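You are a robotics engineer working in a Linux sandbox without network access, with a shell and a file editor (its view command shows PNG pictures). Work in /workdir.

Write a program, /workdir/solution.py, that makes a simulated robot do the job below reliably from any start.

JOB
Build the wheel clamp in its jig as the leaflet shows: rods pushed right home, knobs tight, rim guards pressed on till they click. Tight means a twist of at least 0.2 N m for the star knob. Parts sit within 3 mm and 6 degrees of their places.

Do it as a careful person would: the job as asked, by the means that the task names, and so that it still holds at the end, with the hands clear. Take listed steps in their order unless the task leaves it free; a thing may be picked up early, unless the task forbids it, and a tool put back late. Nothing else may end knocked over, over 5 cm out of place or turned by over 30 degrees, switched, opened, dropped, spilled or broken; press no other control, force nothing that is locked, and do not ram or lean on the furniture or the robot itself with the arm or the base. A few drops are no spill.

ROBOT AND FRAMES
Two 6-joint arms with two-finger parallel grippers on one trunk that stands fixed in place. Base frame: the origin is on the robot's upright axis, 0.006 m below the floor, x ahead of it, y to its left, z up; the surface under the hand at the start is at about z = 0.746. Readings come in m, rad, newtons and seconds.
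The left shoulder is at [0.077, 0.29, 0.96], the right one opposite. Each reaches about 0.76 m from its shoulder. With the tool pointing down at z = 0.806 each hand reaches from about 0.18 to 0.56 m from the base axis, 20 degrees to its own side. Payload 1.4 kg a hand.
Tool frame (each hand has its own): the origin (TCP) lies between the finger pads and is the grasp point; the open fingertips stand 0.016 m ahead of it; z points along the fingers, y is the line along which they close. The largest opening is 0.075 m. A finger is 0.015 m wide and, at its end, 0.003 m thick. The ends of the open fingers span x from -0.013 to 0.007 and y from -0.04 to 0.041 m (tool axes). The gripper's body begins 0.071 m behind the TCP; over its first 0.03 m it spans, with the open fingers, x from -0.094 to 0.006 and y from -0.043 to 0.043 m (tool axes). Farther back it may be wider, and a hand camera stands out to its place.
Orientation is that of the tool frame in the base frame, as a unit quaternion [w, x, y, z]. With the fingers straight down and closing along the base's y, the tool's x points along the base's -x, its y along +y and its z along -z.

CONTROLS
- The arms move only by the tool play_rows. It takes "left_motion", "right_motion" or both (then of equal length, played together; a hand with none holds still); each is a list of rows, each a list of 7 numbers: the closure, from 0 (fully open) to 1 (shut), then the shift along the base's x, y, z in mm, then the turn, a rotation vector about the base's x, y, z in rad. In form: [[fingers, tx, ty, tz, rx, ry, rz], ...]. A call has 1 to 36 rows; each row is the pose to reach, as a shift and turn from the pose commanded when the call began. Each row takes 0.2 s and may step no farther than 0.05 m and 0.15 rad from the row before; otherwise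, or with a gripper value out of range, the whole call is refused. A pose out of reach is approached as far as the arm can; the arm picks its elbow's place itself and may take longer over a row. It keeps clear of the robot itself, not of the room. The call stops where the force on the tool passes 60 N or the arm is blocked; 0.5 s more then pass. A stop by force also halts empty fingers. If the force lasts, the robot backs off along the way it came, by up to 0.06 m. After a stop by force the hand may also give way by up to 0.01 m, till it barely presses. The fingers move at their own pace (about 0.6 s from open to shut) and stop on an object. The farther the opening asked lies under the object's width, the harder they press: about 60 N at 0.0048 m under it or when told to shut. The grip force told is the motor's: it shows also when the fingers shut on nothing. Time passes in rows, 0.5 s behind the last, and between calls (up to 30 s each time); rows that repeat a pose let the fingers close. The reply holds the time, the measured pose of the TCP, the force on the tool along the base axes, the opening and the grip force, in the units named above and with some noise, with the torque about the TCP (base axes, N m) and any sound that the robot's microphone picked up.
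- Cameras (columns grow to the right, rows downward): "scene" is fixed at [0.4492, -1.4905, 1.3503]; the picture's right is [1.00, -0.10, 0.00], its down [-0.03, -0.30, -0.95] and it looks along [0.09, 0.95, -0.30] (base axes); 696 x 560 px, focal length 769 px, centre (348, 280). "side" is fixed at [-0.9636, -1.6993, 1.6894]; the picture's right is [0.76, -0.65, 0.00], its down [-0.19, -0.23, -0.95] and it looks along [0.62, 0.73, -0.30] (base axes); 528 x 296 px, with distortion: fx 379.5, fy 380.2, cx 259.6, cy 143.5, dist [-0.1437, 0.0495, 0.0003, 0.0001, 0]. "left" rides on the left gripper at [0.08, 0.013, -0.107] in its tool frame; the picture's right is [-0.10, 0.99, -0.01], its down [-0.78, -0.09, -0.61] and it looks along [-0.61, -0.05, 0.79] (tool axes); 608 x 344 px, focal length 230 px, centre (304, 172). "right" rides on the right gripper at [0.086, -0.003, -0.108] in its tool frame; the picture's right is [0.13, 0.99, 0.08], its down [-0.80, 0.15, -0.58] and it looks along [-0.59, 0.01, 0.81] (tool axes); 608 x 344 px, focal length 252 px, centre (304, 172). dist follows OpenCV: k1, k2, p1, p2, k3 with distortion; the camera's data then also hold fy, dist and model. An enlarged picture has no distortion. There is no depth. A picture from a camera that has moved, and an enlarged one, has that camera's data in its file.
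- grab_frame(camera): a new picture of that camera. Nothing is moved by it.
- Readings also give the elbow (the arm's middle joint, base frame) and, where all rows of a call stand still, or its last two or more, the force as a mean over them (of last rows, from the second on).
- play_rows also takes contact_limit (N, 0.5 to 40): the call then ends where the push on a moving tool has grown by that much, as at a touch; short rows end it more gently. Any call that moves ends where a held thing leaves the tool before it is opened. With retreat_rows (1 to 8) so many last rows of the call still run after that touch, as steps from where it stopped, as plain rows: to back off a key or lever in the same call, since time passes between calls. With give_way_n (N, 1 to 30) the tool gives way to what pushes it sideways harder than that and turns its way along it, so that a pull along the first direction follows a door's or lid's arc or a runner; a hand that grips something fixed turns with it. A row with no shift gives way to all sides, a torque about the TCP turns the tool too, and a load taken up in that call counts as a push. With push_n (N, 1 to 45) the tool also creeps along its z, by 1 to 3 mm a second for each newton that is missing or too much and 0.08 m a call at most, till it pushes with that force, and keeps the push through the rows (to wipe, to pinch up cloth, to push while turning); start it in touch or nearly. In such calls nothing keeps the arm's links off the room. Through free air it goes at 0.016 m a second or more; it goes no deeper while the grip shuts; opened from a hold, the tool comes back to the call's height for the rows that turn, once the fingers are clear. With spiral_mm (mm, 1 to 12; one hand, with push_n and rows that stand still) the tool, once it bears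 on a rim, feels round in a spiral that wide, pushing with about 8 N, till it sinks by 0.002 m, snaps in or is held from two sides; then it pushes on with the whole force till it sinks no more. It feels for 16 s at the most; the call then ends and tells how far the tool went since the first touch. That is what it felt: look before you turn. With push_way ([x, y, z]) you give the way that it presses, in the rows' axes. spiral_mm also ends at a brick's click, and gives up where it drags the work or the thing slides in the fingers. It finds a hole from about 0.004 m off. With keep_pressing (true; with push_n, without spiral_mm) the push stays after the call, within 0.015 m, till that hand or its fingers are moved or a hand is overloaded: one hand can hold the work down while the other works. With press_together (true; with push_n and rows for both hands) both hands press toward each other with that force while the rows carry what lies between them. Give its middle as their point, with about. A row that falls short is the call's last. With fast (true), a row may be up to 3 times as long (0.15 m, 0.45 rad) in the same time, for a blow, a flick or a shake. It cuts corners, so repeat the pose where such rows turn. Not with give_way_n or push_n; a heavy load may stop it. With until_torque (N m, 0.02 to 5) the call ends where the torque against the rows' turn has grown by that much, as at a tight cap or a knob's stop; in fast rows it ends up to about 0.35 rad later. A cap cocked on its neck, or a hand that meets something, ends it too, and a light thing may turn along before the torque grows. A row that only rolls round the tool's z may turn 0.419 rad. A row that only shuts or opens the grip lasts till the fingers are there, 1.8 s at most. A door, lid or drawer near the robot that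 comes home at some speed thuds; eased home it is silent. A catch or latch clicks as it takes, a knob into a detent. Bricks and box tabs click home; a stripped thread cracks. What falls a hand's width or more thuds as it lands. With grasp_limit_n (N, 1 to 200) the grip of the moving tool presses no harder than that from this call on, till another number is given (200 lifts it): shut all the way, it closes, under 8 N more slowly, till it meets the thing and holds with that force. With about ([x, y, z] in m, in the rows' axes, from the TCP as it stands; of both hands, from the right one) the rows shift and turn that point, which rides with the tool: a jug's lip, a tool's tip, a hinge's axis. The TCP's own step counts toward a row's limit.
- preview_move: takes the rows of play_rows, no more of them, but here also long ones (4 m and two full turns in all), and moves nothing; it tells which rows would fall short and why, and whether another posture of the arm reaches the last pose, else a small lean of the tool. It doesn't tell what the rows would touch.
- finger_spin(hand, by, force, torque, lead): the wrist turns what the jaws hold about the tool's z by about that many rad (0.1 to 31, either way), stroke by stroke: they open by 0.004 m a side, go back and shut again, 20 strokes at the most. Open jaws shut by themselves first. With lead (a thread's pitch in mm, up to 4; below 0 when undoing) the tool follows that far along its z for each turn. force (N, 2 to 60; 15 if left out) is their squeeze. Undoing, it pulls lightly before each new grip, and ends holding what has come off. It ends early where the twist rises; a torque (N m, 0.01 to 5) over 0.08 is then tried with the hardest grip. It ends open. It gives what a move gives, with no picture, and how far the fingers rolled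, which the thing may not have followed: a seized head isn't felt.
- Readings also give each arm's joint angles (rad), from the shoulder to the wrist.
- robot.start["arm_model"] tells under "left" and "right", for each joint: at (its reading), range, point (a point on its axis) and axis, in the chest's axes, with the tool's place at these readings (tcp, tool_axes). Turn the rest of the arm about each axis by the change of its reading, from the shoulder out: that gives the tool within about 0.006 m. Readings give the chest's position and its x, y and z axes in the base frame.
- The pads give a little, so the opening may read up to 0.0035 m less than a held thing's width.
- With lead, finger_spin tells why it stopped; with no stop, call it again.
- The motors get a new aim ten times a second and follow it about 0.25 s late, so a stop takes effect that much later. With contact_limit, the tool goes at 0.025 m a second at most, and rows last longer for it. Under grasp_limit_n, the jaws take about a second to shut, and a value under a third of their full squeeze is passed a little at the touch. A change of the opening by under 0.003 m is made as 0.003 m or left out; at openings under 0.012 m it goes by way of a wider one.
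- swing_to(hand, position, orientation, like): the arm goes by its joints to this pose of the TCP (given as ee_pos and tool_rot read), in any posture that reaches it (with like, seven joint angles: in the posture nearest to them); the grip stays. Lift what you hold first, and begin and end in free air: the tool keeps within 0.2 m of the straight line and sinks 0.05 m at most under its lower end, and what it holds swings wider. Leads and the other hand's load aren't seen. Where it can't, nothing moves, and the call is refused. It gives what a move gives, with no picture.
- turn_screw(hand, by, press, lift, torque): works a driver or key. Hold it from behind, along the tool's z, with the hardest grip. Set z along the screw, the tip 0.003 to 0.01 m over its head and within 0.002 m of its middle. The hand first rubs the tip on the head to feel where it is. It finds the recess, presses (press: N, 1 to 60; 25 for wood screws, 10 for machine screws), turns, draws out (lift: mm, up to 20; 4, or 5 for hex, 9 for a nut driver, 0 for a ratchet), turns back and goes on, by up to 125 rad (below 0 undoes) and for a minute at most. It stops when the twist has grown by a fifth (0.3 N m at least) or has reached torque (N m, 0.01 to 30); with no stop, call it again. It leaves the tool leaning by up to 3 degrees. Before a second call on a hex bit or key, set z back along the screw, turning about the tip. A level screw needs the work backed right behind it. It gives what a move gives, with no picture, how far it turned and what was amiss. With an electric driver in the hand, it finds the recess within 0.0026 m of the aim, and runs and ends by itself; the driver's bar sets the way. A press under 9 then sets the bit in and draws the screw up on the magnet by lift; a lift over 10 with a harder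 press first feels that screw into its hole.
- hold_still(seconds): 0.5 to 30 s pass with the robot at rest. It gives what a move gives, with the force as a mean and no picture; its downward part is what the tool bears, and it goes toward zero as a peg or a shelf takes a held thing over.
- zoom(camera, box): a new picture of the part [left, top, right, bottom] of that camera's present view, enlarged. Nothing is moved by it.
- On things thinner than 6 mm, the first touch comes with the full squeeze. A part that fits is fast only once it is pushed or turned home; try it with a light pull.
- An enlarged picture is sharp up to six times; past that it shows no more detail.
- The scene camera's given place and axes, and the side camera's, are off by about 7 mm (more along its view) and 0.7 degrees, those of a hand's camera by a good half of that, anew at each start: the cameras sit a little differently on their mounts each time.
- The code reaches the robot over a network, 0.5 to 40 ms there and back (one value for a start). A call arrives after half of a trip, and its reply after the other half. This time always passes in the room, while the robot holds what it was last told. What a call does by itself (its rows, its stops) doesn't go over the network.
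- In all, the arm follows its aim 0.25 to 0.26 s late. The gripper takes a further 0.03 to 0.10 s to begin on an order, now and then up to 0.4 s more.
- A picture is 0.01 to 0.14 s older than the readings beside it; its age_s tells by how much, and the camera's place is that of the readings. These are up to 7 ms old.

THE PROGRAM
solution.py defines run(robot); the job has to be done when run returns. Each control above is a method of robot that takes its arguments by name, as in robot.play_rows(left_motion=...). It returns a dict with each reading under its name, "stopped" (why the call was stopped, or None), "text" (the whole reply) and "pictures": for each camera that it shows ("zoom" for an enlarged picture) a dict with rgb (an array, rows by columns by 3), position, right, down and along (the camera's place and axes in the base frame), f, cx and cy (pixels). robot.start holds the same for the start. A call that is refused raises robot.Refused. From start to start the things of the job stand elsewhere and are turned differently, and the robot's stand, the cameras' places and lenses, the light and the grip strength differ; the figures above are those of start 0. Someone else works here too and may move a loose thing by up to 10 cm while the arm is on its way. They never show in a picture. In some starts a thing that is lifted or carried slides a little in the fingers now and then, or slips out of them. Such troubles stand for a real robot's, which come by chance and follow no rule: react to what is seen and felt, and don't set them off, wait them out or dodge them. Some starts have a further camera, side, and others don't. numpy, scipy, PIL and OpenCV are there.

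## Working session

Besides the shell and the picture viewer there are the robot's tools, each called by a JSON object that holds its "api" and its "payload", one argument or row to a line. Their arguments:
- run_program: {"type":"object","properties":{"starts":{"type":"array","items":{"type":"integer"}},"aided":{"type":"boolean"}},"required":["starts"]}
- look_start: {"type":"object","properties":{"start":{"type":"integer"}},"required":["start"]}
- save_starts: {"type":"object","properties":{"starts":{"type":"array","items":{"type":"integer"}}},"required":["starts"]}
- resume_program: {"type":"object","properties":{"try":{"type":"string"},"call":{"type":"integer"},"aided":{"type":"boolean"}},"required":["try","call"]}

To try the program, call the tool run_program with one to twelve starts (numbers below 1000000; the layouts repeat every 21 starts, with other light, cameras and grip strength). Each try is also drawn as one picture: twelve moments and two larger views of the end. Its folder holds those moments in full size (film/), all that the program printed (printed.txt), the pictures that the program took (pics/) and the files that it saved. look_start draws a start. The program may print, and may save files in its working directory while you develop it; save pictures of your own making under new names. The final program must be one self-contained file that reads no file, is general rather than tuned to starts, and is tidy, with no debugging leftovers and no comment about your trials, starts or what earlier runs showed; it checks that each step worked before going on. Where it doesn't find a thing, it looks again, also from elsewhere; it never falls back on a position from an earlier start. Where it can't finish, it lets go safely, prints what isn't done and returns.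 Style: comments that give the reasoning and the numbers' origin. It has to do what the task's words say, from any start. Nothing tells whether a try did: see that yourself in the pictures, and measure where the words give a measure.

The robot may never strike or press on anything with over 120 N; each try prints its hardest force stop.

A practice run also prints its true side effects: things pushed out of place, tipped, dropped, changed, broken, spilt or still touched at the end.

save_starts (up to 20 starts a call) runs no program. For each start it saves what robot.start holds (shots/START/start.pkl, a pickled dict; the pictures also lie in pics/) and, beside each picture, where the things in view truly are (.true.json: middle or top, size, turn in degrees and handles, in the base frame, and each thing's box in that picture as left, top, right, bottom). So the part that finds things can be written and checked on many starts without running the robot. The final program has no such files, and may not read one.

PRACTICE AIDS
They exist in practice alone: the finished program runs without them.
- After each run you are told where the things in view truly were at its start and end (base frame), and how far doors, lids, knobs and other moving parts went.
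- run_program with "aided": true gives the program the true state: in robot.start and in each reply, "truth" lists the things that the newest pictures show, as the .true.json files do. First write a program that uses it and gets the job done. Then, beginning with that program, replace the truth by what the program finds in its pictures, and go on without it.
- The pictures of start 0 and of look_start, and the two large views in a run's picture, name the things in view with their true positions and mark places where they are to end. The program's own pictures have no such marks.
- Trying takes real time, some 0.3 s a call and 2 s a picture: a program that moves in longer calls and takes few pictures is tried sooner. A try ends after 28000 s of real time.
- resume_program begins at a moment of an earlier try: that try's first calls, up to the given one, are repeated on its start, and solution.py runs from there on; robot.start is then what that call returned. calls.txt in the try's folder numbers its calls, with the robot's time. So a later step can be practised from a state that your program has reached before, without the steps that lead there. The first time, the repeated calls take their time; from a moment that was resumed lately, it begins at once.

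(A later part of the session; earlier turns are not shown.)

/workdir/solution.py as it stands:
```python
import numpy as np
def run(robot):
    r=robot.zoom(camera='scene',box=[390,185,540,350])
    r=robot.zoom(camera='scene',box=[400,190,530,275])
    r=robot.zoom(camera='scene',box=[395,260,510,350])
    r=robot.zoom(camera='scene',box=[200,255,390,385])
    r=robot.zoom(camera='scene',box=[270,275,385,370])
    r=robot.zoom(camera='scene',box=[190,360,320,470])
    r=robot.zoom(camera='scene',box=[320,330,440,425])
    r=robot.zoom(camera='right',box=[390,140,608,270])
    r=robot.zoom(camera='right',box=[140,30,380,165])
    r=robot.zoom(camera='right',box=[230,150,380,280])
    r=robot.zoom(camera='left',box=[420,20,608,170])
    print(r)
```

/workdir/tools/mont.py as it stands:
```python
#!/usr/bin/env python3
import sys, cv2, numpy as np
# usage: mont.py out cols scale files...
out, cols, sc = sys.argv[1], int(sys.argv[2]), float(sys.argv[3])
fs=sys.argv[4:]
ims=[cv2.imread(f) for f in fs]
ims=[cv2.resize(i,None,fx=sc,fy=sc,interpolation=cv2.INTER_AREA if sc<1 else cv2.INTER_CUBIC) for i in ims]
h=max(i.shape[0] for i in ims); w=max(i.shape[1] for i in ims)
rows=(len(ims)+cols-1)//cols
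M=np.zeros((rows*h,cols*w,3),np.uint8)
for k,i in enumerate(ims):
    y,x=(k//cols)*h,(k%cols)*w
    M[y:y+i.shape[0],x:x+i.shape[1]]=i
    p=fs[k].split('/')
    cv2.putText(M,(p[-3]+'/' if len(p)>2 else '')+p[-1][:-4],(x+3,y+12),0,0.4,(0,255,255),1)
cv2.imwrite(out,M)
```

View /workdir/v/a.png

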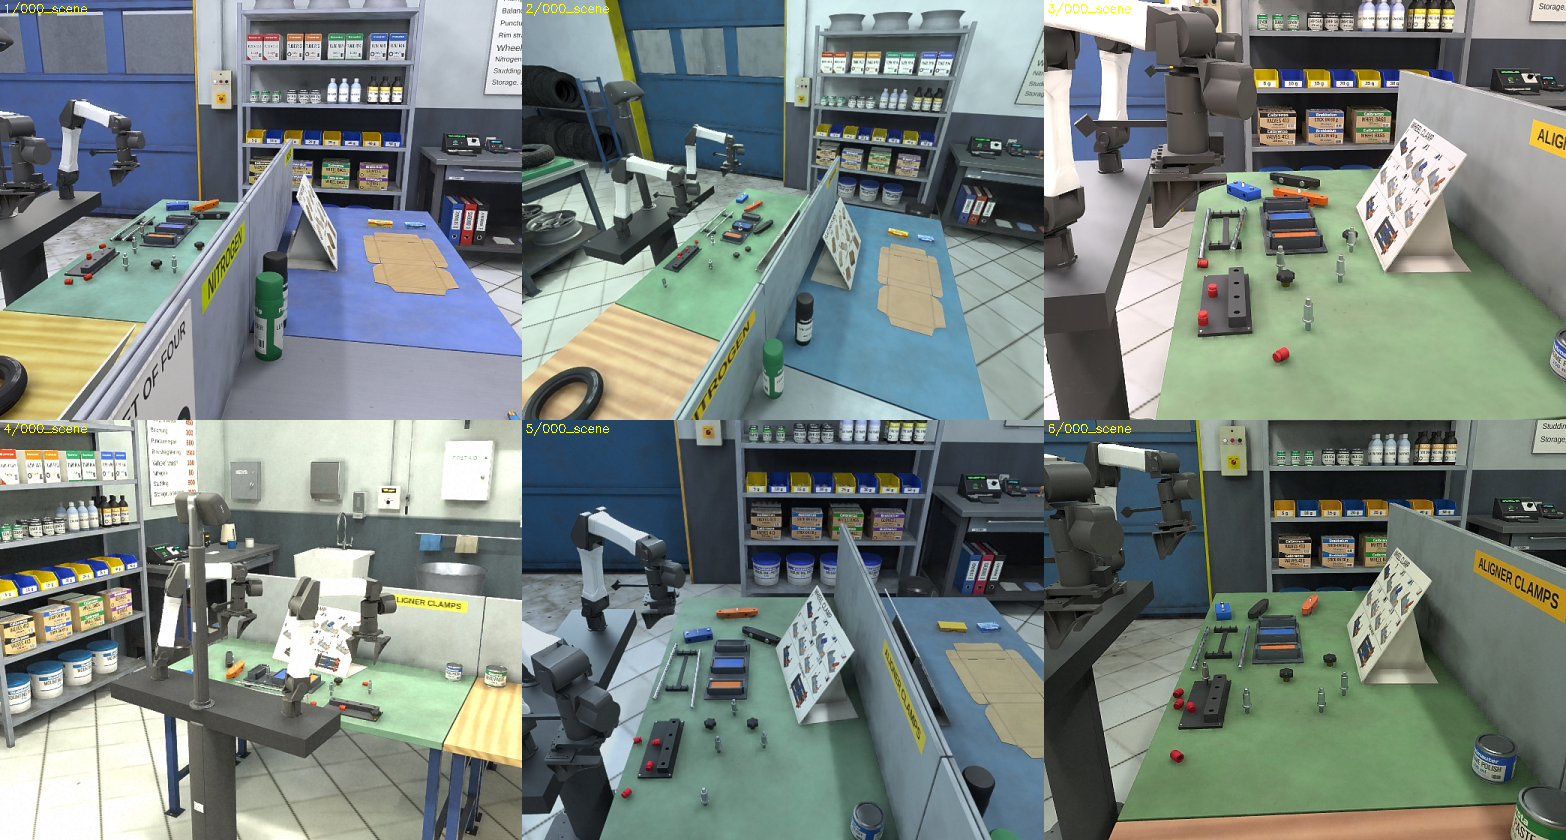

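View /workdir/v/b.png

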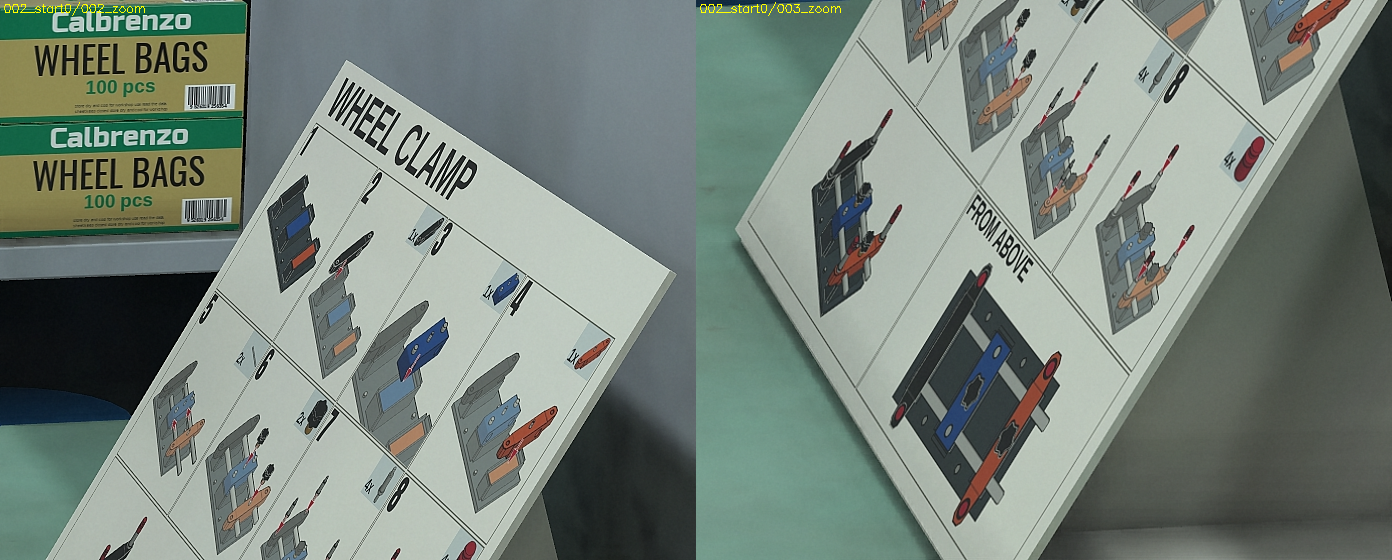

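```bash
cd /workdir; cat > tools/truth.py <<'E'
import json,glob,numpy as np
def truth(s):
    T={}
    for f in glob.glob(f'/workdir/shots/{s}/pics/*.true.json'):
        for t in json.load(open(f))['things']:
            T[(t['name'],tuple(t['centre']))]=t
    return sorted(T.values(),key=lambda t:t['name'])
E
python3 - <<'E'
import sys,pickle; sys.path.insert(0,'tools')
from truth import *
for n in ['end bracket','head carriage','sliding bracket','guide rod','star knob','clamp claw','rim guard']:
    print(n)
    for s in range(20):
        L=[t for t in truth(s) if t['name']==n]
        print(' ',s,L[0]['size'] if L else None,' | '.join('%.0f %.0f z%.0f y%d t%d'%(t['centre'][0]*1e3,t['centre'][1]*1e3,t['foot_top_z'][0]*1e3,t['yaw'],t['tilt']) if n in('rim guard','guide rod') or t['tilt'] else '%.0f %.0f y%d'%(t['centre'][0]*1e3,t['centre'][1]*1e3,t['yaw']) for t in L))
print(set(t['name'] for s in range(20) for t in truth(s)))
print(set(k for s in range(20) for t in truth(s) for k in t))
E
```

```text
end bracket
  0 [0.036, 0.176, 0.03] 624 329 y100
  1 [0.039, 0.19, 0.032] 699 428 y97
  2 [0.036, 0.177, 0.03] 663 159 y-19
  3 [0.038, 0.185, 0.031] 612 430 y52
  4 [0.038, 0.185, 0.031] 589 362 y127
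  5 [0.037, 0.18, 0.03] 659 376 y57
  6 [0.037, 0.18, 0.03] 540 393 y-16
  7 [0.038, 0.185, 0.031] 582 305 y-35
  8 [0.038, 0.183, 0.031] 666 368 y148
  9 [0.038, 0.183, 0.031] 624 384 y62
  10 [0.037, 0.182, 0.031] 380 405 y-12
  11 [0.037, 0.181, 0.03] 734 126 y102
  12 [0.038, 0.183, 0.031] 345 506 y-114
  13 [0.036, 0.177, 0.03] 521 319 y36
  14 [0.036, 0.178, 0.03] 527 324 y-23
  15 [0.037, 0.179, 0.03] 531 460 y-106
  16 [0.036, 0.177, 0.03] 690 275 y115
  17 [0.037, 0.179, 0.03] 617 360 y-119
  18 [0.037, 0.182, 0.031] 443 393 y95
  19 [0.036, 0.176, 0.03] 491 375 y-74
head carriage
  0 [0.05, 0.108, 0.043] 361 375 y-129
  1 [0.054, 0.116, 0.046] 501 580 y-75
  2 [0.05, 0.108, 0.043] 365 480 y179
  3 [0.052, 0.113, 0.045] 437 345 y-149
  4 [0.053, 0.113, 0.045] 345 383 y-112
  5 [0.051, 0.11, 0.044] 408 387 y-74
  6 [0.051, 0.11, 0.044] 416 374 y-170
  7 [0.053, 0.113, 0.045] 273 255 y-16
  8 [0.052, 0.112, 0.044] 426 538 y78
  9 [0.052, 0.112, 0.044] 375 269 y-45
  10 [0.052, 0.111, 0.044] 293 280 y-172
  11 [0.051, 0.11, 0.044] 460 256 y-33
  12 [0.052, 0.112, 0.044] 242 305 y-21
  13 [0.05, 0.108, 0.043] 320 354 y36
  14 [0.051, 0.109, 0.043] 314 227 y-77
  15 [0.051, 0.109, 0.043] 425 235 y-63
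  16 [0.05, 0.108, 0.043] 402 263 y16
  17 [0.051, 0.109, 0.043] 382 421 y25
  18 [0.052, 0.111, 0.044] 513 478 y-76
  19 [0.05, 0.108, 0.043] 416 209 y-1
sliding bracket
  0 [0.033, 0.176, 0.043] 468 470 y1
  1 [0.036, 0.19, 0.046] 648 597 y-31
  2 [0.034, 0.177, 0.043] 495 393 y158
  3 [0.035, 0.185, 0.045] 600 256 y50
  4 [0.035, 0.185, 0.045] 490 254 y-75
  5 [0.034, 0.18, 0.044] 556 562 y-85
  6 [0.034, 0.18, 0.044] 730 433 y-16
  7 [0.035, 0.185, 0.045] 413 311 y-124
  8 [0.035, 0.183, 0.044] 459 358 y-74
  9 [0.035, 0.183, 0.044] 658 209 y-167
  10 [0.034, 0.182, 0.044] 592 355 y106
  11 [0.034, 0.181, 0.044] 736 271 y-108
  12 [0.035, 0.183, 0.044] 443 295 y-112
  13 [0.034, 0.177, 0.043] 354 492 y62
  14 [0.034, 0.178, 0.043] 412 396 y24
  15 [0.034, 0.179, 0.043] 667 257 y16
  16 [0.033, 0.177, 0.043] 569 173 y78
  17 [0.034, 0.179, 0.043] 421 208 y-88
  18 [0.035, 0.182, 0.044] 346 637 y-108
  19 [0.033, 0.176, 0.043] 625 173 y59
guide rod
  0 [0.013, 0.013, 0.316] 321 15 z746 y-178 t90 | 424 62 z746 y-175 t90
  1 [0.014, 0.014, 0.34] 378 202 z751 y175 t90 | 428 198 z751 y175 t90
  2 [0.013, 0.013, 0.317] 316 148 z742 y180 t90 | 393 106 z756 y177 t90
  3 [0.013, 0.014, 0.33] 316 50 z749 y176 t90 | 402 46 z749 y-96 t87
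  4 [0.013, 0.014, 0.331] 340 -2 z763 y-174 t90 | 389 2 z763 y-174 t90
  5 [0.013, 0.013, 0.323] 318 176 z745 y176 t90 | 431 132 z745 y-178 t90
  6 [0.013, 0.013, 0.323] 387 71 z740 y-179 t90 | 514 73 z740 y180 t90
  7 [0.013, 0.014, 0.332] 296 -57 z744 y-176 t90 | 378 -88 z731 y-177 t90
  8 [0.013, 0.013, 0.327] 300 119 z752 y-2 t90 | 360 113 z739 y-93 t87
  9 [0.013, 0.014, 0.328] 315 -3 z742 y180 t90 | 394 4 z755 y-180 t90
  10 [0.013, 0.013, 0.325] 259 16 z753 y175 t90 | 347 -29 z739 y175 t90
  11 [0.013, 0.013, 0.323] 351 -42 z742 y-4 t90 | 428 -56 z755 y-5 t90
  12 [0.013, 0.013, 0.328] 260 36 z744 y7 t90 | 308 41 z744 y7 t90
  13 [0.013, 0.013, 0.317] 213 57 z741 y2 t90 | 327 -15 z741 y-5 t90
  14 [0.013, 0.013, 0.318] 238 2 z736 y1 t90 | 352 -12 z736 y-2 t90
  15 [0.013, 0.013, 0.32] 460 -3 z745 y177 t90 | 417 -1 z759 y179 t90
  16 [0.013, 0.013, 0.316] 300 27 z731 y173 t90 | 403 -33 z731 y172 t90
  17 [0.013, 0.013, 0.32] 415 -55 z732 y173 t90 | 371 -16 z745 y174 t90
  18 [0.013, 0.013, 0.326] 315 187 z748 y-174 t90 | 363 192 z748 y-174 t90
  19 [0.013, 0.013, 0.315] 290 -43 z732 y172 t90 | 397 -58 z732 y172 t90
star knob
  0 [0.035, 0.031, 0.029] 568 -154 y-154 | 721 -175 y-150
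  1 [0.038, 0.033, 0.031] 729 8 y-172 | 615 -188 y137
  2 [0.035, 0.031, 0.029] 666 -79 y-121 | 629 -147 y-159
  3 [0.037, 0.032, 0.03] 666 -65 y-10 | 475 -257 y3
  4 [0.037, 0.032, 0.03] 624 -193 y124 | 383 -467 y-78
  5 [0.036, 0.031, 0.029] 632 -118 y-147 | 504 -115 y111
  6 [0.036, 0.031, 0.029] 755 -68 y93 | 637 -154 y-152
  7 [0.037, 0.032, 0.03] 546 -240 y65 | 602 -294 y-46
  8 [0.037, 0.032, 0.03] 576 -123 y-168
  9 [0.037, 0.032, 0.03] 679 -206 y-110 | 532 -257 y-139
  10 [0.036, 0.031, 0.03] 495 -278 y-57 | 423 -370 y22
  11 [0.036, 0.031, 0.029] 597 -385 y7 | 547 -558 y-85
  12 [0.037, 0.032, 0.03] 594 -286 y-27 | 727 -286 y-81
  13 [0.035, 0.031, 0.029] 507 -132 y17 | 524 -210 y-17
  14 [0.036, 0.031, 0.029] 300 -438 y-140 | 448 -386 y170
  15 [0.036, 0.031, 0.029] 502 -267 y-34 | 603 -287 y131
  16 [0.035, 0.031, 0.029] 758 -387 y-74 | 472 -457 y-20
  17 [0.036, 0.031, 0.029] 622 -141 y16 | 559 -382 y-38
  18 [0.036, 0.032, 0.03] 361 -121 y-49 | 620 -131 y8
  19 [0.035, 0.031, 0.029] 600 -311 y-151 | 729 -408 y2
clamp claw
  0 [0.02, 0.02, 0.061] 492 -306 y-147 | 569 -329 y156 | 707 -271 y81 | 638 -112 y62
  1 [0.022, 0.021, 0.066] 461 126 y-68 | 514 -215 y114 | 490 -51 y-16 | 687 -219 y-6
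  2 [0.021, 0.02, 0.062] 545 76 y-173 | 412 -452 y-79 | 452 -89 y169 | 549 -273 y-98
  3 [0.021, 0.021, 0.064] 590 -262 y-141 | 473 -201 y-112 | 654 -119 y-106 | 489 -424 y-81
  4 [0.021, 0.021, 0.064] 504 -222 y77 | 506 88 y-122 | 324 -207 y-36 | 606 -345 y-101
  5 [0.021, 0.02, 0.063] 536 -213 y-132 | 516 -386 y48 | 666 -199 y79 | 574 -60 y80
  6 [0.021, 0.02, 0.063] 713 -314 y-150 | 441 -183 y71 | 772 -239 y0 | 550 -311 y-13
  7 [0.021, 0.021, 0.064] 518 -403 y116 | 483 -468 y171 | 625 -152 y33 | 254 -190 y-53
  8 [0.021, 0.021, 0.064] 245 -399 y123 | 259 123 y-54 | 561 -174 y-171 | 431 -338 y68
  9 [0.021, 0.021, 0.064] 629 -297 y-30 | 468 -340 y4 | 478 -209 y84 | 462 -395 y66
  10 [0.021, 0.02, 0.063] 486 -345 y-160 | 589 -344 y135 | 389 -475 y-144 | 423 -242 y27
  11 [0.021, 0.02, 0.063] 432 -281 y-167 | 463 -92 y165 | 500 -329 y21 | 364 -249 y-175
  12 [0.021, 0.021, 0.064] 475 -341 y96 | 497 -144 y16 | 533 -313 y29 | 427 -407 y1
  13 [0.021, 0.02, 0.062] 357 -242 y-123 | 572 14 y-96 | 410 -197 y11 | 422 -306 y-64
  14 [0.021, 0.02, 0.062] 597 -341 y52 | 637 -288 y19 | 437 -212 y59 | 517 -313 y-64
  15 [0.021, 0.02, 0.062] 506 -64 y37 | 685 -14 y-56 | 668 -233 y71 | 373 -339 y130
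  16 [0.02, 0.02, 0.061] 488 -415 y-168 | 539 -499 y163 | 357 -265 y153 | 330 -219 y-89
  17 [0.021, 0.02, 0.062] 446 -467 y127 | 318 -223 y-101 | 598 -200 y57 | 408 -341 y126
  18 [0.021, 0.021, 0.063] 566 -223 y54 | 593 -23 y107 | 494 -163 y26 | 705 -102 y38
  19 [0.02, 0.02, 0.061] 613 -222 y-162 | 326 -228 y-1 | 508 -321 y-60 | 438 -481 y-55
rim guard
  0 [0.018, 0.018, 0.021] 479 -156 z746 y150 t90 | 325 -253 z746 y-50 t90 | 422 -455 z746 y158 t90 | 407 -400 z753 y31 t90
  1 [0.019, 0.019, 0.023] 343 -8 z736 y-115 t90 | 348 -141 z745 y-103 t0 | 413 -299 z736 y-109 t90 | 366 -336 z736 y6 t90
  2 [0.018, 0.018, 0.021] 348 -100 z742 y137 t90 | 335 -235 z750 y8 t90 | 352 -193 z750 y-94 t0 | 355 -266 z750 y-115 t0
  3 [0.018, 0.018, 0.022] 309 -146 z749 y172 t90 | 327 -289 z757 y-102 t0 | 308 -385 z757 y-52 t0 | 429 -501 z749 y-145 t90
  4 [0.018, 0.018, 0.022] 372 -212 z750 y107 t90 | 332 -316 z748 y-109 t90 | 385 -333 z758 y92 t90 | 679 -294 z750 y105 t90
  5 [0.018, 0.018, 0.022] 355 -185 z753 y11 t90 | 297 -166 z745 y-158 t90 | 354 -271 z753 y87 t90 | 311 -350 z745 y58 t90
  6 [0.018, 0.018, 0.022] 382 -226 z740 y-109 t90 | 428 -308 z748 y-65 t90 | 394 -280 z740 y-104 t90 | 430 -474 z740 y134 t90
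  7 [0.019, 0.019, 0.022] 265 -276 z731 y158 t90 | 314 -281 z731 y-94 t90 | 340 -479 z739 y-99 t0 | 421 -552 z731 y39 t90
  8 [0.018, 0.018, 0.022] 271 -82 z739 y161 t90 | 257 -213 z739 y-22 t90 | 241 -257 z739 y35 t90 | 256 -344 z739 y-17 t90
  9 [0.018, 0.018, 0.022] 426 -212 z742 y-86 t90 | 352 -373 z749 y72 t90 | 317 -460 z742 y-79 t90 | 460 -544 z742 y-19 t90
  10 [0.018, 0.018, 0.022] 239 -175 z739 y-142 t90 | 251 -239 z747 y-108 t0 | 188 -281 z739 y-109 t90 | 222 -451 z739 y-81 t180
  11 [0.018, 0.018, 0.022] 336 -291 z742 y119 t90 | 367 -413 z750 y111 t90 | 360 -476 z750 y-157 t90 | 316 -560 z742 y155 t90
  12 [0.018, 0.018, 0.022] 381 -165 z731 y-106 t90 | 300 -349 z739 y-101 t0 | 268 -329 z728 y-148 t90 | 352 -515 z731 y73 t90
  13 [0.018, 0.018, 0.021] 276 -155 z741 y26 t90 | 252 -253 z749 y-107 t0 | 237 -364 z749 y168 t90 | 286 -478 z741 y40 t90
  14 [0.018, 0.018, 0.022] 284 -155 z736 y-131 t90 | 245 -258 z736 y7 t90 | 367 -194 z736 y-106 t90 | 400 -555 z736 y-117 t90
  15 [0.018, 0.018, 0.022] 405 -187 z745 y166 t90 | 357 -222 z745 y-54 t90 | 350 -388 z753 y167 t90 | 359 -579 z745 y110 t90
  16 [0.018, 0.018, 0.021] 289 -288 z731 y-136 t90 | 322 -394 z738 y-75 t90 | 323 -346 z738 y-86 t0 | 279 -588 z731 y175 t90
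  17 [0.018, 0.018, 0.022] 286 -323 z740 y-113 t0 | 246 -362 z732 y70 t90 | 357 -529 z732 y103 t90 | 389 -416 z732 y137 t90
  18 [0.018, 0.018, 0.022] 395 4 z735 y102 t90 | 631 106 z735 y-106 t0 | 319 -196 z735 y128 t90 | 350 -238 z742 y-41 t90
  19 [0.018, 0.018, 0.021] 268 -256 z732 y-22 t90 | 305 -371 z740 y58 t90 | 243 -477 z729 y169 t90 | 344 -586 z732 y145 t90
{'head carriage', 'guide rod', 'end bracket', 'rim guard', 'leaflet', 'clamp claw', 'star knob', 'sliding bracket'}
{'foot_top_z', 'centre', 'name', 'tilt', 'size', 'box', 'yaw'}
```

{"api": "save_starts", "payload": {
  "starts": [21,42,27,48]
}}

```text
shots/21: start.pkl, pics/000_scene.true.json, pics/000_right.true.json, pics/000_left.true.json, pics/000_side.true.json
shots/42: start.pkl, pics/000_scene.true.json, pics/000_right.true.json, pics/000_left.true.json, pics/000_side.true.json
shots/27: start.pkl, pics/000_scene.true.json, pics/000_right.true.json, pics/000_left.true.json, pics/000_side.true.json
shots/48: start.pkl, pics/000_scene.true.json, pics/000_right.true.json, pics/000_left.true.json, pics/000_side.true.json
```

```bash
cd /workdir; python3 - <<'E'
import sys,pickle; sys.path.insert(0,'tools')
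from truth import *
for n in ['end bracket','star knob','clamp claw','rim guard']:
    print(n)
    for s in [0,21,42,6,27,48]:
        L=[t for t in truth(s) if t['name']==n]
        print(' ',s,L[0]['size'] if L else None,' | '.join('%.0f %.0f z%.0f y%d t%d'%(t['centre'][0]*1e3,t['centre'][1]*1e3,t['foot_top_z'][0]*1e3,t['yaw'],t['tilt'])  for t in L))
for s in [0,21,42,6,27,48,1,2,3,4,5]:
    S=pickle.load(open(f'shots/{s}/start.pkl','rb'))
    print(s,S['left_ee_pos'],S['right_ee_pos'],S['pictures']['scene']['position'],S['pictures']['left']['f'],S['pictures']['right']['f'],S['pictures']['left']['rgb'].shape,list(S['pictures']['left']),S['chest position'])
for s in range(20):
    print(s,[ (t['centre'],t['size'],t['yaw']) for t in truth(s) if t['name']=='leaflet'])
E
tools/mont.py v/a.png 3 0.85 shots/{1,2,4,7,8,10}/pics/000_{right,left}.png
```

```text
end bracket
  0 [0.036, 0.176, 0.03] 624 329 z746 y100 t0
  21 [0.036, 0.176, 0.03] 624 329 z746 y100 t0
  42 [0.036, 0.176, 0.03] 624 329 z746 y100 t0
  6 [0.037, 0.18, 0.03] 540 393 z740 y-16 t0
  27 [0.037, 0.18, 0.03] 540 393 z740 y-16 t0
  48 [0.037, 0.18, 0.03] 540 393 z740 y-16 t0
star knob
  0 [0.035, 0.031, 0.029] 568 -154 z746 y-154 t0 | 721 -175 z746 y-150 t0
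  21 [0.035, 0.031, 0.029] 568 -154 z746 y-154 t0 | 721 -175 z746 y-150 t0
  42 [0.035, 0.031, 0.029] 568 -154 z746 y-154 t0 | 721 -175 z746 y-150 t0
  6 [0.036, 0.031, 0.029] 755 -68 z740 y93 t0 | 637 -154 z740 y-152 t0
  27 [0.036, 0.031, 0.029] 755 -68 z740 y93 t0 | 637 -154 z740 y-152 t0
  48 [0.036, 0.031, 0.029] 755 -68 z740 y93 t0 | 637 -154 z740 y-152 t0
clamp claw
  0 [0.02, 0.02, 0.061] 492 -306 z746 y-147 t0 | 569 -329 z746 y156 t0 | 707 -271 z746 y81 t0 | 638 -112 z746 y62 t0
  21 [0.02, 0.02, 0.061] 492 -306 z746 y-147 t0 | 569 -329 z746 y156 t0 | 707 -271 z746 y81 t0 | 638 -112 z746 y62 t0
  42 [0.02, 0.02, 0.061] 492 -306 z746 y-147 t0 | 569 -329 z746 y156 t0 | 707 -271 z746 y81 t0 | 638 -112 z746 y62 t0
  6 [0.021, 0.02, 0.063] 713 -314 z740 y-150 t0 | 441 -183 z748 y71 t0 | 772 -239 z740 y0 t0 | 550 -311 z740 y-13 t0
  27 [0.021, 0.02, 0.063] 713 -314 z740 y-150 t0 | 441 -183 z748 y71 t0 | 772 -239 z740 y0 t0 | 550 -311 z740 y-13 t0
  48 [0.021, 0.02, 0.063] 713 -314 z740 y-150 t0 | 441 -183 z748 y71 t0 | 772 -239 z740 y0 t0 | 550 -311 z740 y-13 t0
rim guard
  0 [0.018, 0.018, 0.021] 479 -156 z746 y150 t90 | 325 -253 z746 y-50 t90 | 422 -455 z746 y158 t90 | 407 -400 z753 y31 t90
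  21 [0.018, 0.018, 0.021] 479 -156 z746 y150 t90 | 325 -253 z746 y-50 t90 | 422 -455 z746 y158 t90 | 407 -400 z753 y31 t90
  42 [0.018, 0.018, 0.021] 479 -156 z746 y150 t90 | 325 -253 z746 y-50 t90 | 422 -455 z746 y158 t90 | 407 -400 z753 y31 t90
  6 [0.018, 0.018, 0.022] 382 -226 z740 y-109 t90 | 428 -308 z748 y-65 t90 | 394 -280 z740 y-104 t90 | 430 -474 z740 y134 t90
  27 [0.018, 0.018, 0.022] 382 -226 z740 y-109 t90 | 428 -308 z748 y-65 t90 | 394 -280 z740 y-104 t90 | 430 -474 z740 y134 t90
  48 [0.018, 0.018, 0.022] 382 -226 z740 y-109 t90 | 428 -308 z748 y-65 t90 | 394 -280 z740 y-104 t90 | 430 -474 z740 y134 t90
0 [0.3085, 0.1269, 0.9753] [0.3538, -0.2424, 0.975] [ 0.4492 -1.4905  1.3503] 230.5 252.5 (344, 608, 3) ['position', 'right', 'down', 'along', 'f', 'cx', 'cy', 'age_s', 'rgb'] [0.0, 0.0002, 0.96]
21 [0.3208, 0.0946, 0.975] [0.2432, -0.4825, 1.0154] [ 0.0404 -1.3125  1.4547] 248.7 261.5 (344, 608, 3) ['position', 'right', 'down', 'along', 'f', 'cx', 'cy', 'age_s', 'rgb'] [-0.0002, 0.0002, 0.96]
42 [0.2756, 0.4379, 0.9731] [0.3328, -0.2117, 0.9751] [ 0.0109 -1.7213  1.569 ] 227.4 238.7 (344, 608, 3) ['position', 'right', 'down', 'along', 'f', 'cx', 'cy', 'age_s', 'rgb'] [-0.0, -0.0, 0.96]
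6 [0.2936, 0.16, 1.0131] [0.2624, -0.4631, 0.9962] [ 0.6424 -1.2109  1.2669] 223.2 255.2 (344, 608, 3) ['position', 'right', 'down', 'along', 'f', 'cx', 'cy', 'age_s', 'rgb'] [0.0, -0.0001, 0.96]
27 [0.2998, 0.1468, 0.97] [0.2624, -0.4633, 1.0116] [ 1.1511 -1.2318  1.5649] 231.8 207.7 (344, 608, 3) ['position', 'right', 'down', 'along', 'f', 'cx', 'cy', 'age_s', 'rgb'] [0.0, 0.0001, 0.9601]
48 [0.3005, 0.1448, 0.9706] [0.3047, -0.1361, 0.9701] [ 0.1061 -0.9454  1.3962] 216.0 217.5 (344, 608, 3) ['position', 'right', 'down', 'along', 'f', 'cx', 'cy', 'age_s', 'rgb'] [-0.0001, -0.0001, 0.96]
1 [0.3405, 0.1988, 0.9672] [0.2828, -0.4313, 1.0134] [ 1.0858 -1.6572  1.3811] 243.4 245.9 (344, 608, 3) ['position', 'right', 'down', 'along', 'f', 'cx', 'cy', 'age_s', 'rgb'] [-0.0001, 0.0001, 0.9599]
2 [0.2765, 0.4364, 0.9697] [0.3395, -0.2009, 0.972] [ 1.2367 -1.2081  1.7044] 207.4 252.0 (344, 608, 3) ['position', 'right', 'down', 'along', 'f', 'cx', 'cy', 'age_s', 'rgb'] [-0.0001, 0.0001, 0.96]
3 [0.2972, 0.1512, 1.0251] [0.2577, -0.461, 1.0028] [ 0.3272 -1.1832  1.2524] 207.4 224.1 (344, 608, 3) ['position', 'right', 'down', 'along', 'f', 'cx', 'cy', 'age_s', 'rgb'] [0.0002, 0.0002, 0.96]
4 [0.2542, 0.0986, 1.0269] [0.2584, -0.4614, 1.0276] [-1.4613 -1.2135  1.6696] 252.8 253.1 (344, 608, 3) ['position', 'right', 'down', 'along', 'f', 'cx', 'cy', 'age_s', 'rgb'] [-0.0001, 0.0001, 0.9599]
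5 [0.2943, 0.1571, 0.9747] [0.2619, -0.4561, 0.9974] [ 0.6615 -1.1026  1.7103] 251.9 236.7 (344, 608, 3) ['position', 'right', 'down', 'along', 'f', 'cx', 'cy', 'age_s', 'rgb'] [-0.0, -0.0001, 0.96]
0 []
1 []
2 []
3 []
4 []
5 []
6 []
7 []
8 []
9 []
10 [([0.685, 0.032, 0.872], [0.42, 0.193, 0.265], -82.0)]
11 []
12 [([0.729, 0.042, 0.863], [0.42, 0.193, 0.265], -82.0)]
13 []
14 []
15 []
16 []
17 []
18 []
19 []
```

View /workdir/v/a.png

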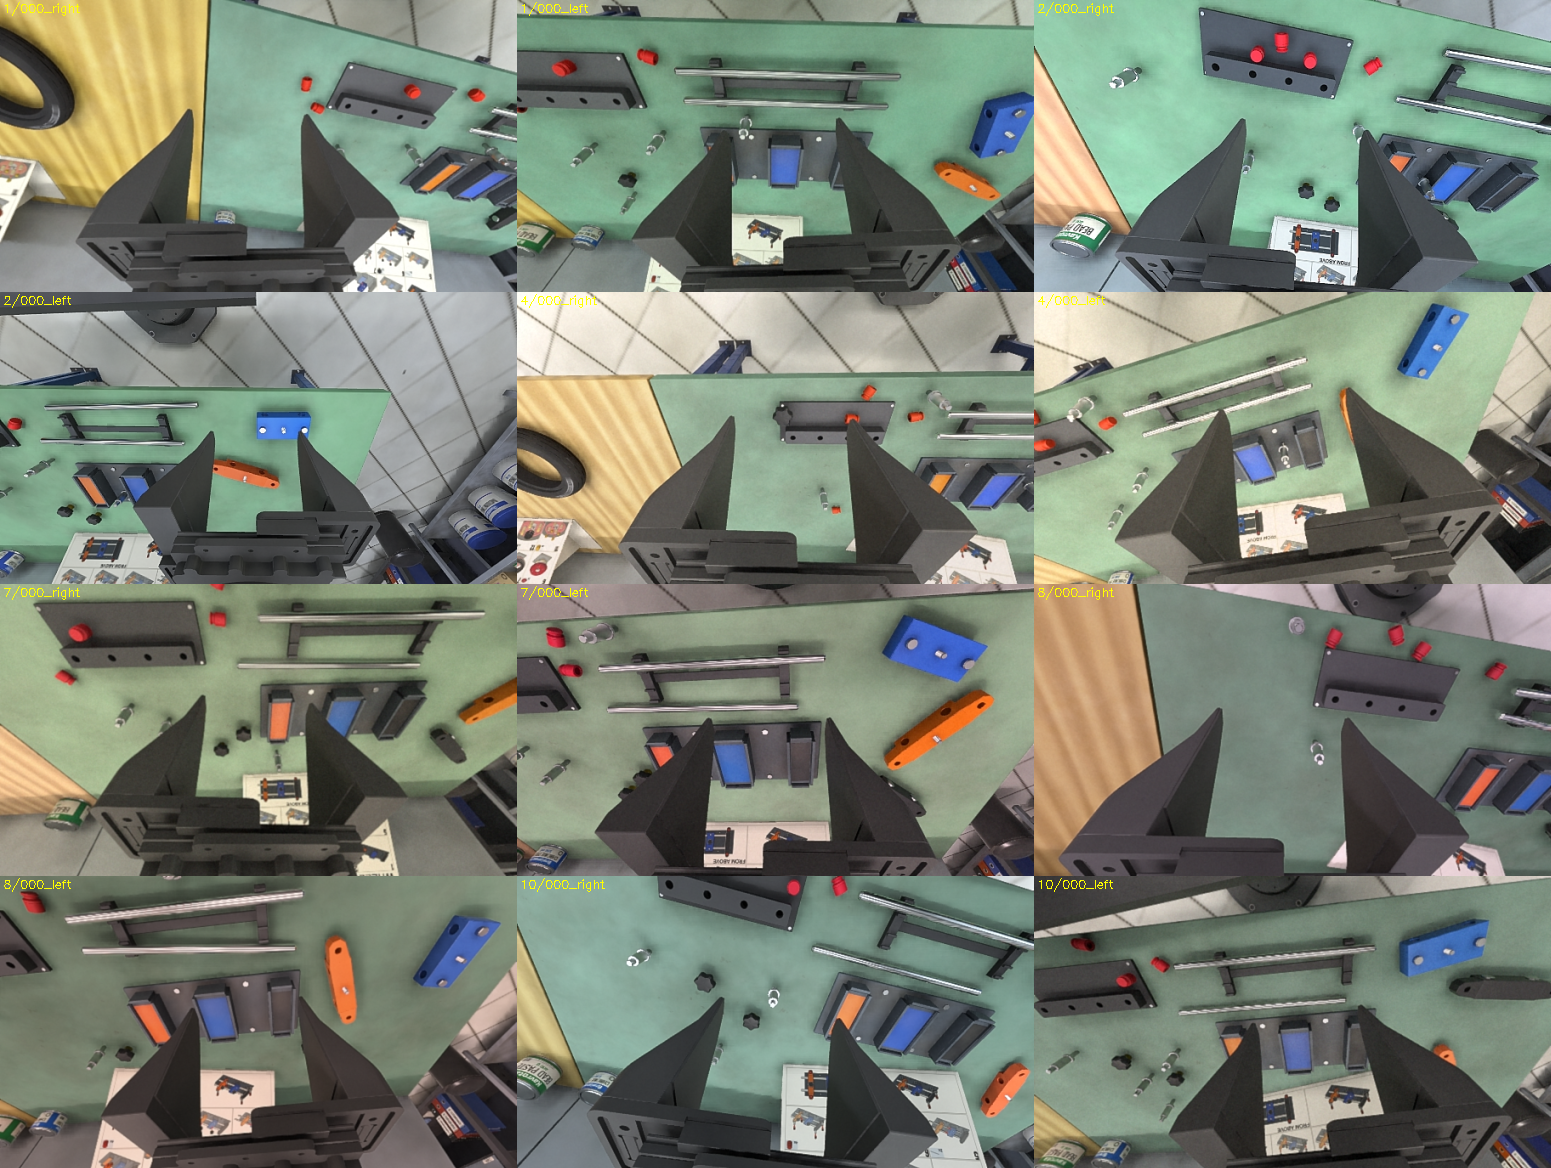

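```bash
cd /workdir; mkdir -p exp; cat > exp/lib0.py <<'E'
import numpy as np, pickle, time, cv2
from scipy.spatial.transform import Rotation as Rot
def rv(v): return cv2.Rodrigues(np.asarray(v,float))[0]
def vr(R): return Rot.from_matrix(R).as_rotvec()
def q2R(q): return Rot.from_quat([q[1],q[2],q[3],q[0]]).as_matrix()
def R2q(R):
    q=Rot.from_matrix(R).as_quat(); return [q[3],q[0],q[1],q[2]]
DOWN=np.diag([-1.,1,-1])
def ori(yaw=0,tilt=0,roll=0):
    yaw,tilt,roll=np.radians([yaw,tilt,roll])
    return rv([0,0,yaw])@rv([0,-tilt,0])@rv([0,0,roll])@DOWN
class Arm:
    def __init__(s,robot,side):
        s.robot=robot; s.side=side; s.read(robot.start); s.cp=s.p.copy(); s.cR=s.R.copy(); s.g=0.; s.log=[]
    def read(s,r):
        s.r=r; k=s.side
        s.p=np.array(r[k+'_ee_pos']); s.R=q2R(r[k+'_tool_rot']); s.q=np.array(r[k+'_joint angles']); s.F=np.array(r[k+'_force'])
    def go(s,p=None,R=None,g=None,step=0.04,hold=0,**kw):
        p=s.cp if p is None else np.array(p,float); R=s.cR if R is None else R
        if g is not None: s.g=g
        d=p-s.cp; w=vr(R@s.cR.T)
        n=max(1,int(np.ceil(max(np.linalg.norm(d)/step,np.linalg.norm(w)/0.13))))
        rows=[[s.g,*(d*1000*k/n),*(w*k/n)] for k in list(range(1,n+1))+[n]*hold]
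        rows=[[float(x) for x in r] for r in rows]
        t=time.time()
        r=s.robot.play_rows(**{s.side+'_motion':rows},**kw)
        s.cp,s.cR=p,R; s.read(r)
        print(s.side,'t%.1f'%r['clock'],'cmd',np.round(p*1e3,1),'err',np.round((s.p-p)*1e3,1),np.round(np.degrees(vr(s.R@R.T)),2),'F',s.F,'q',s.q,r['stopped'],list(r['pictures']),'%.1fs'%(time.time()-t))
        return r
    def pic(s,box=None,tag=''):
        r=s.robot.grab_frame(camera=s.side) if box is None else s.robot.zoom(camera=s.side,box=box)
        P=dict(list(r['pictures'].values())[0]); P.update(q=s.q,p=s.p,R=s.R,tag=tag,side=s.side,truth=r.get('truth'),box=box,gap=s.r[s.side+'_finger_gap'])
        s.log.append(P); return P
E
cat > exp/e1.py <<'E'
def run(robot):
    A=Arm(robot,'right'); L=Arm(robot,'left')
    r=L.go([0.25,0.4,1.0],ori(20)); print(r['text'])
    A.go([0.45,-0.05,0.95],ori(25,0))
    A.pic()
    r=robot.grab_frame(camera='right'); print(r['text'],list(r))
    A.go([0.52,0.0,1.0],ori(15,40)); A.pic(); A.pic([200,100,420,300]); 
    A.go([0.52,0.0,1.1],ori(15,60)); A.pic(); A.pic([150,0,460,200]); 
    A.go([0.45,-0.05,0.88],ori(25,0))
    for i in range(3): A.go()
    tgt=A.cp.copy()
    for i in range(6): A.go(A.cp+tgt-A.p)
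    for ax in range(3):
        for sg in [1]*6+[-1]*8:
            d=np.zeros(3); d[ax]=sg*0.001
            A.go(A.cp+d)
    print(robot.preview_move(right_motion=[[0,400,0,0,0,0,0]])['text'])
    print(robot.hold_still(seconds=1)['text'])
    pickle.dump(A.log,open('log.pkl','wb'))
E
cat exp/lib0.py exp/e1.py > solution.py
```

```text
(no output)
```

{"api": "run_program", "payload": {
  "starts": [0]
}}

```text
start 0: the program ran to its end; ended at 49 s after 64 calls; force stops 0; side effects: none; picture: runs/004_start0/film.png
truly, at the start (base frame, m): end bracket middle [0.624, 0.329, 0.761], turned 100.0 degrees; head carriage middle [0.361, 0.375, 0.767], turned -129.0 degrees; sliding bracket middle [0.468, 0.47, 0.767], turned 1.0 degrees; guide rod middle [0.321, 0.015, 0.752], turned -178.0 degrees; guide rod middle [0.424, 0.062, 0.752], turned -175.0 degrees; clamp claw middle [0.492, -0.306, 0.776], turned -147.0 degrees; clamp claw middle [0.569, -0.329, 0.776], turned 156.0 degrees; clamp claw middle [0.707, -0.271, 0.776], turned 81.0 degrees; clamp claw middle [0.638, -0.112, 0.776], turned 62.0 degrees; star knob middle [0.568, -0.154, 0.76], turned -154.0 degrees; star knob middle [0.721, -0.175, 0.76], turned -150.0 degrees; rim guard middle [0.479, -0.156, 0.755], turned 150.0 degrees; rim guard middle [0.325, -0.253, 0.755], turned -50.0 degrees; rim guard middle [0.422, -0.455, 0.755], turned 158.0 degrees; rim guard middle [0.407, -0.4, 0.762], turned 31.0 degrees
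truly, at the end (base frame, m): end bracket middle [0.624, 0.329, 0.761], turned 100.0 degrees; head carriage middle [0.361, 0.375, 0.767], turned -129.0 degrees; sliding bracket middle [0.468, 0.47, 0.767], turned 1.0 degrees; guide rod middle [0.321, 0.015, 0.752], turned -178.0 degrees; guide rod middle [0.424, 0.062, 0.752], turned -175.0 degrees; clamp claw middle [0.492, -0.306, 0.776], turned -147.0 degrees; clamp claw middle [0.569, -0.329, 0.776], turned 156.0 degrees; clamp claw middle [0.707, -0.271, 0.776], turned 81.0 degrees; clamp claw middle [0.638, -0.112, 0.776], turned 62.0 degrees; star knob middle [0.568, -0.154, 0.76], turned -154.0 degrees; star knob middle [0.721, -0.175, 0.76], turned -150.0 degrees; rim guard middle [0.479, -0.156, 0.755], turned 150.0 degrees; rim guard middle [0.325, -0.253, 0.755], turned -50.0 degrees; rim guard middle [0.422, -0.455, 0.755], turned 158.0 degrees; rim guard middle [0.407, -0.4, 0.762], turned 31.0 degrees; leaflet middle [0.869, 0.093, 0.878], turned -88.0 degrees
34] None [] 0.5s
right t41.7 cmd [4.737e+02 7.000e-01 8.794e+02] err [-25.9 -51.9   6.2] [ 0.24 -0.53 -6.94] F [-4.9 -4.1  0. ] q [0.55  1.073 0.    0.578 1.482 1.573 0.234] None [] 0.5s
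right t42.4 cmd [4.737e+02 7.000e-01 8.784e+02] err [-26.4 -51.9   6.7] [ 0.21 -0.42 -6.94] F [0.9 1.6 1.5] q [0.55  1.072 0.    0.581 1.48  1.573 0.234] None [] 0.5s
right t43.2 cmd [4.737e+02 7.000e-01 8.774e+02] err [-27.1 -53.2   4.6] [-0.09 -0.14 -6.94] F [3.3 1.5 0.1] q [0.548 1.07  0.    0.6   1.47  1.573 0.232] None [] 0.7s
right t43.9 cmd [4.737e+02 7.000e-01 8.764e+02] err [-26.3 -52.6   5.8] [ 0.1  -0.45 -6.94] F [1.7 1.3 1.3] q [0.548 1.07  0.    0.597 1.468 1.573 0.232] None [] 0.5s
right t44.6 cmd [4.737e+02 7.000e-01 8.754e+02] err [-26.6 -52.2   6.1] [-0.04 -0.36 -6.94] F [1.8 1.2 0.8] q [0.55  1.07  0.    0.599 1.466 1.573 0.232] None [] 0.5s
right t45.5 cmd [4.737e+02 7.000e-01 8.744e+02] err [-27.2 -53.1   4.6] [-0.09 -0.14 -6.94] F [ 0.3  0.8 -0.2] q [0.548 1.068 0.    0.614 1.459 1.573 0.232] None [] 0.5s
right t46.2 cmd [4.737e+02 7.000e-01 8.734e+02] err [-27.4 -52.6   4.2] [-0.09 -0.14 -6.94] F [ 3.9  2.3 -0.5] q [0.55  1.065 0.    0.628 1.449 1.573 0.232] None [] 0.4s
right t47.0 cmd [4.737e+02 7.000e-01 8.724e+02] err [-27.2 -52.6   5.2] [-0.09 -0.14 -6.94] F [-1.3 -0.5 -1.1] q [0.55  1.065 0.    0.627 1.449 1.573 0.232] None [] 0.4s
right t47.7 cmd [4.737e+02 7.000e-01 8.714e+02] err [-26.9 -52.6   6. ] [-0.06 -0.25 -6.94] F [-0.4 -0.3 -1. ] q [0.548 1.065 0.    0.627 1.447 1.573 0.232] None [] 0.4s
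right hand would fall short: row 1 (row 1: joint 4 at its end (1 is at the shoulder); short by 0.389 m and 0.0 rad; no clear posture reaches the last pose from here)
clock: 49.2
left_ee_pos: [0.2501, 0.3995, 0.9984]
left_tool_rot: [0.002, -0.178, 0.984, 0.001]
left_force: [-1.2, 0.1, -1.5]
left_mean force: [-1.39, -0.74, -1.18]
left_ft_torque: [0.02, 0.02, 0.04]
left_finger_gap: 0.075
left_finger_force: 0.0
left_joint angles: [-0.461, -0.056, 0.0, 1.806, 1.388, 1.573, -0.103]
left_elbow: [0.0649, 0.302, 1.224]
right_ee_pos: [0.4468, -0.0519, 0.8774]
right_tool_rot: [0.002, -0.157, 0.988, -0.001]
right_force: [-0.8, 0.1, -0.3]
right_mean force: [-0.5, -0.33, -0.53]
right_ft_torque: [-0.04, 0.01, 0.02]
right_finger_gap: 0.075
right_finger_force: 0.1
right_joint angles: [0.548, 1.065, 0.0, 0.627, 1.447, 1.573, 0.232]
right_elbow: [0.2741, -0.1691, 1.0879]
chest position: [0.0, 0.0002, 0.96]
chest axes: [[1.0, 0.0, 0.0], [0.0, 1.0, 0.0], [0.0, 0.0, 1.0]]
```

```bash
cd /workdir; ls runs runs/*3_start0 runs/*3_start0/pics; cut -c1-200 runs/*3_start0/printed.txt | head -90
```

```text
runs:
002_start0
004_start0ls: cannot access 'runs/*3_start0': No such file or directory
ls: cannot access 'runs/*3_start0/pics': No such file or directory
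cut: 'runs/*3_start0/printed.txt': No such file or directory
```

```bash
cd /workdir; ls runs/004_start0 runs/004_start0/pics | tr '\n' ' '; cut -c1-250 runs/004_start0/printed.txt | head -42 | grep -v '^right_\|^chest'; tools/mont.py v/a.png 2 1 $(ls runs/004_start0/pics/*.png | grep -v 000_)
```

```text
runs/004_start0: calls.txt film film.png log.pkl pics printed.txt solution.py  runs/004_start0/pics: 000_left.json 000_left.png 000_right.json 000_right.png 000_scene.json 000_scene.png 000_side.json 000_side.png 003_right.json 003_right.png 004_right.json 004_right.png 007_right.json 007_right.png 008_zoom.json 008_zoom.png 010_right.json 010_right.png 011_zoom.json 011_zoom.png left t2.2 cmd [ 250.  400. 1000.] err [ 0.2 -0.6 -1.6] [ 0.15 -0.21  0.51] F [-1.6 -1.7 -1. ] q [-0.461 -0.056  0.     1.806  1.386  1.573 -0.103] None [] 1.4s
clock: 2.2
left_ee_pos: [0.2502, 0.3994, 0.9984]
left_tool_rot: [0.002, -0.178, 0.984, 0.001]
left_force: [-1.6, -1.7, -1.0]
left_ft_torque: [0.01, 0.01, 0.05]
left_finger_gap: 0.075
left_finger_force: 0.2
left_joint angles: [-0.461, -0.056, 0.0, 1.806, 1.386, 1.573, -0.103]
left_elbow: [0.0649, 0.302, 1.224]
left joints allow a turn about the tool's z of: [2.094, -2.269]
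right t3.7 cmd [450. -50. 950.] err [-26.5 -50.5   6.4] [ 0.57 -0.46 -6.94] F [-2.  -0.6 -0.6] q [0.483 0.792 0.    0.812 1.524 1.567 0.169] None [] 1.0s
taken ['stopped', 'text', 'taken', 'pictures']
right t5.6 cmd [ 520.    0. 1000.] err [-29.1 -52.1   4.6] [ 4.13  1.46 -4.64] F [4.2 3.5 1.8] q [0.552 0.421 0.    1.323 0.724 1.749 0.337] None [] 1.1s
right t6.8 cmd [ 520.    0. 1100.] err [-27.8 -51.5   4.5] [ 5.89  1.82 -3.25] F [2.5 2.3 0.5] q [0.588 0.187 0.    1.443 0.492 1.847 0.29 ] None [] 0.6s
right t9.2 cmd [450. -50. 880.] err [-26.3 -51.4   7.3] [ 0.17 -0.78 -6.94] F [-4.5 -2.9  0.5] q [0.483 0.764 0.    1.134 1.227 1.574 0.168] None [] 1.4s
right t9.9 cmd [450. -50. 880.] err [-26.3 -51.9   6.4] [ 0.15 -0.67 -6.94] F [-4.  -1.4 -0.7] q [0.482 0.768 0.    1.133 1.229 1.574 0.168] None [] 0.4s
right t10.7 cmd [450. -50. 880.] err [-26.3 -51.9   6.4] [ 0.15 -0.67 -6.94] F [-3.5 -0.6 -1.8] q [0.482 0.768 0.    1.133 1.229 1.574 0.168] None [] 0.4s
right t11.4 cmd [450. -50. 880.] err [-26.3 -51.9   6.4] [ 0.15 -0.67 -6.94] F [-3.7 -1.9 -0.2] q [0.482 0.768 0.    1.133 1.229 1.574 0.168] None [] 0.7s
right t12.5 cmd [476.3   1.9 873.6] err [-26.  -53.1   6.4] [ 0.26 -0.65 -6.36] F [-6.2 -2.9 -1.2] q [0.548 1.084 0.    0.578 1.468 1.573 0.223] None [] 0.7s
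right t13.2 cmd [476.    3.1 873.6] err [-25.7 -52.6   6.4] [ 0.26 -0.65 -6.36] F [-6.1 -3.  -1.4] q [0.55  1.096 0.    0.555 1.478 1.573 0.227] None [] 0.5s
right t13.9 cmd [475.7   2.6 873.6] err [-25.3 -52.    6.7] [ 0.29 -0.76 -6.36] F [-4.7 -3.  -0.1] q [0.55  1.096 0.    0.555 1.478 1.573 0.225] None [] 0.5s
right t14.7 cmd [475.3   2.  873.3] err [-26.8 -53.4   4.1] [-0.09 -0.14 -6.47] F [3.9 2.2 0.3] q [0.548 1.089 0.    0.581 1.47  1.573 0.225] None [] 0.5s
right t15.4 cmd [476.8   3.4 875.9] err [-25.7 -52.7   6.6] [ 0.26 -0.65 -6.47] F [-5.9 -4.2 -0.7] q [0.55  1.11  0.    0.518 1.501 1.573 0.227] None [] 0.5s
right t16.3 cmd [475.7   2.7 873.4] err [-26.3 -53.1   5.1] [-0.06 -0.25 -6.47] F [6.5 3.5 0.3] q [0.55  1.101 0.    0.555 1.484 1.573 0.227] None [] 0.5s
right t17.1 cmd [476.7   2.7 873.4] err [-25.7 -52.5   6.7] [ 0.24 -0.53 -6.58] F [-4.1 -2.8 -1.4] q [0.548 1.103 0.    0.539 1.489 1.573 0.227] None [] 0.7s
right t17.8 cmd [477.7   2.7 873.4] err [-25.6 -51.9   6.8] [ 0.26 -0.65 -6.58] F [-4.4 -2.8 -0.8] q [0.548 1.115 0.    0.517 1.497 1.573 0.227] None [] 0.5s
right t18.6 cmd [478.7   2.7 873.4] err [-25.3 -51.9   6.3] [ 0.26 -0.65 -6.58] F [-5.1 -3.  -0.4] q [0.546 1.127 0.    0.494 1.508 1.573 0.227] None [] 0.5s
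right t19.3 cmd [479.7   2.7 873.4] err [-26.3 -52.1   7.5] [ 0.26 -0.65 -6.58] F [-3.4 -2.6  0.2] q [0.546 1.131 0.    0.485 1.513 1.573 0.227] None [] 0.4s
right t20.0 cmd [480.7   2.7 873.4] err [-26.3 -51.9   7.3] [ 0.26 -0.65 -6.7 ] F [-4.3 -2.2 -0.7] q [0.546 1.145 0.    0.457 1.527 1.573 0.227] None [] 0.4s
right t20.9 cmd [481.7   2.7 873.4] err [-27.2 -52.1   6.2] [ 0.24 -0.54 -6.7 ] F [2.7 1.8 0.6] q [0.546 1.157 0.    0.438 1.538 1.573 0.227] None [] 0.5s
right t21.6 cmd [480.7   2.7 873.4] err [-26.5 -52.3   5.8] [ 0.1  -0.45 -6.7 ] F [1.5 0.5 0.4] q [0.546 1.157 0.    0.44  1.538 1.573 0.227] None [] 0.5s
```

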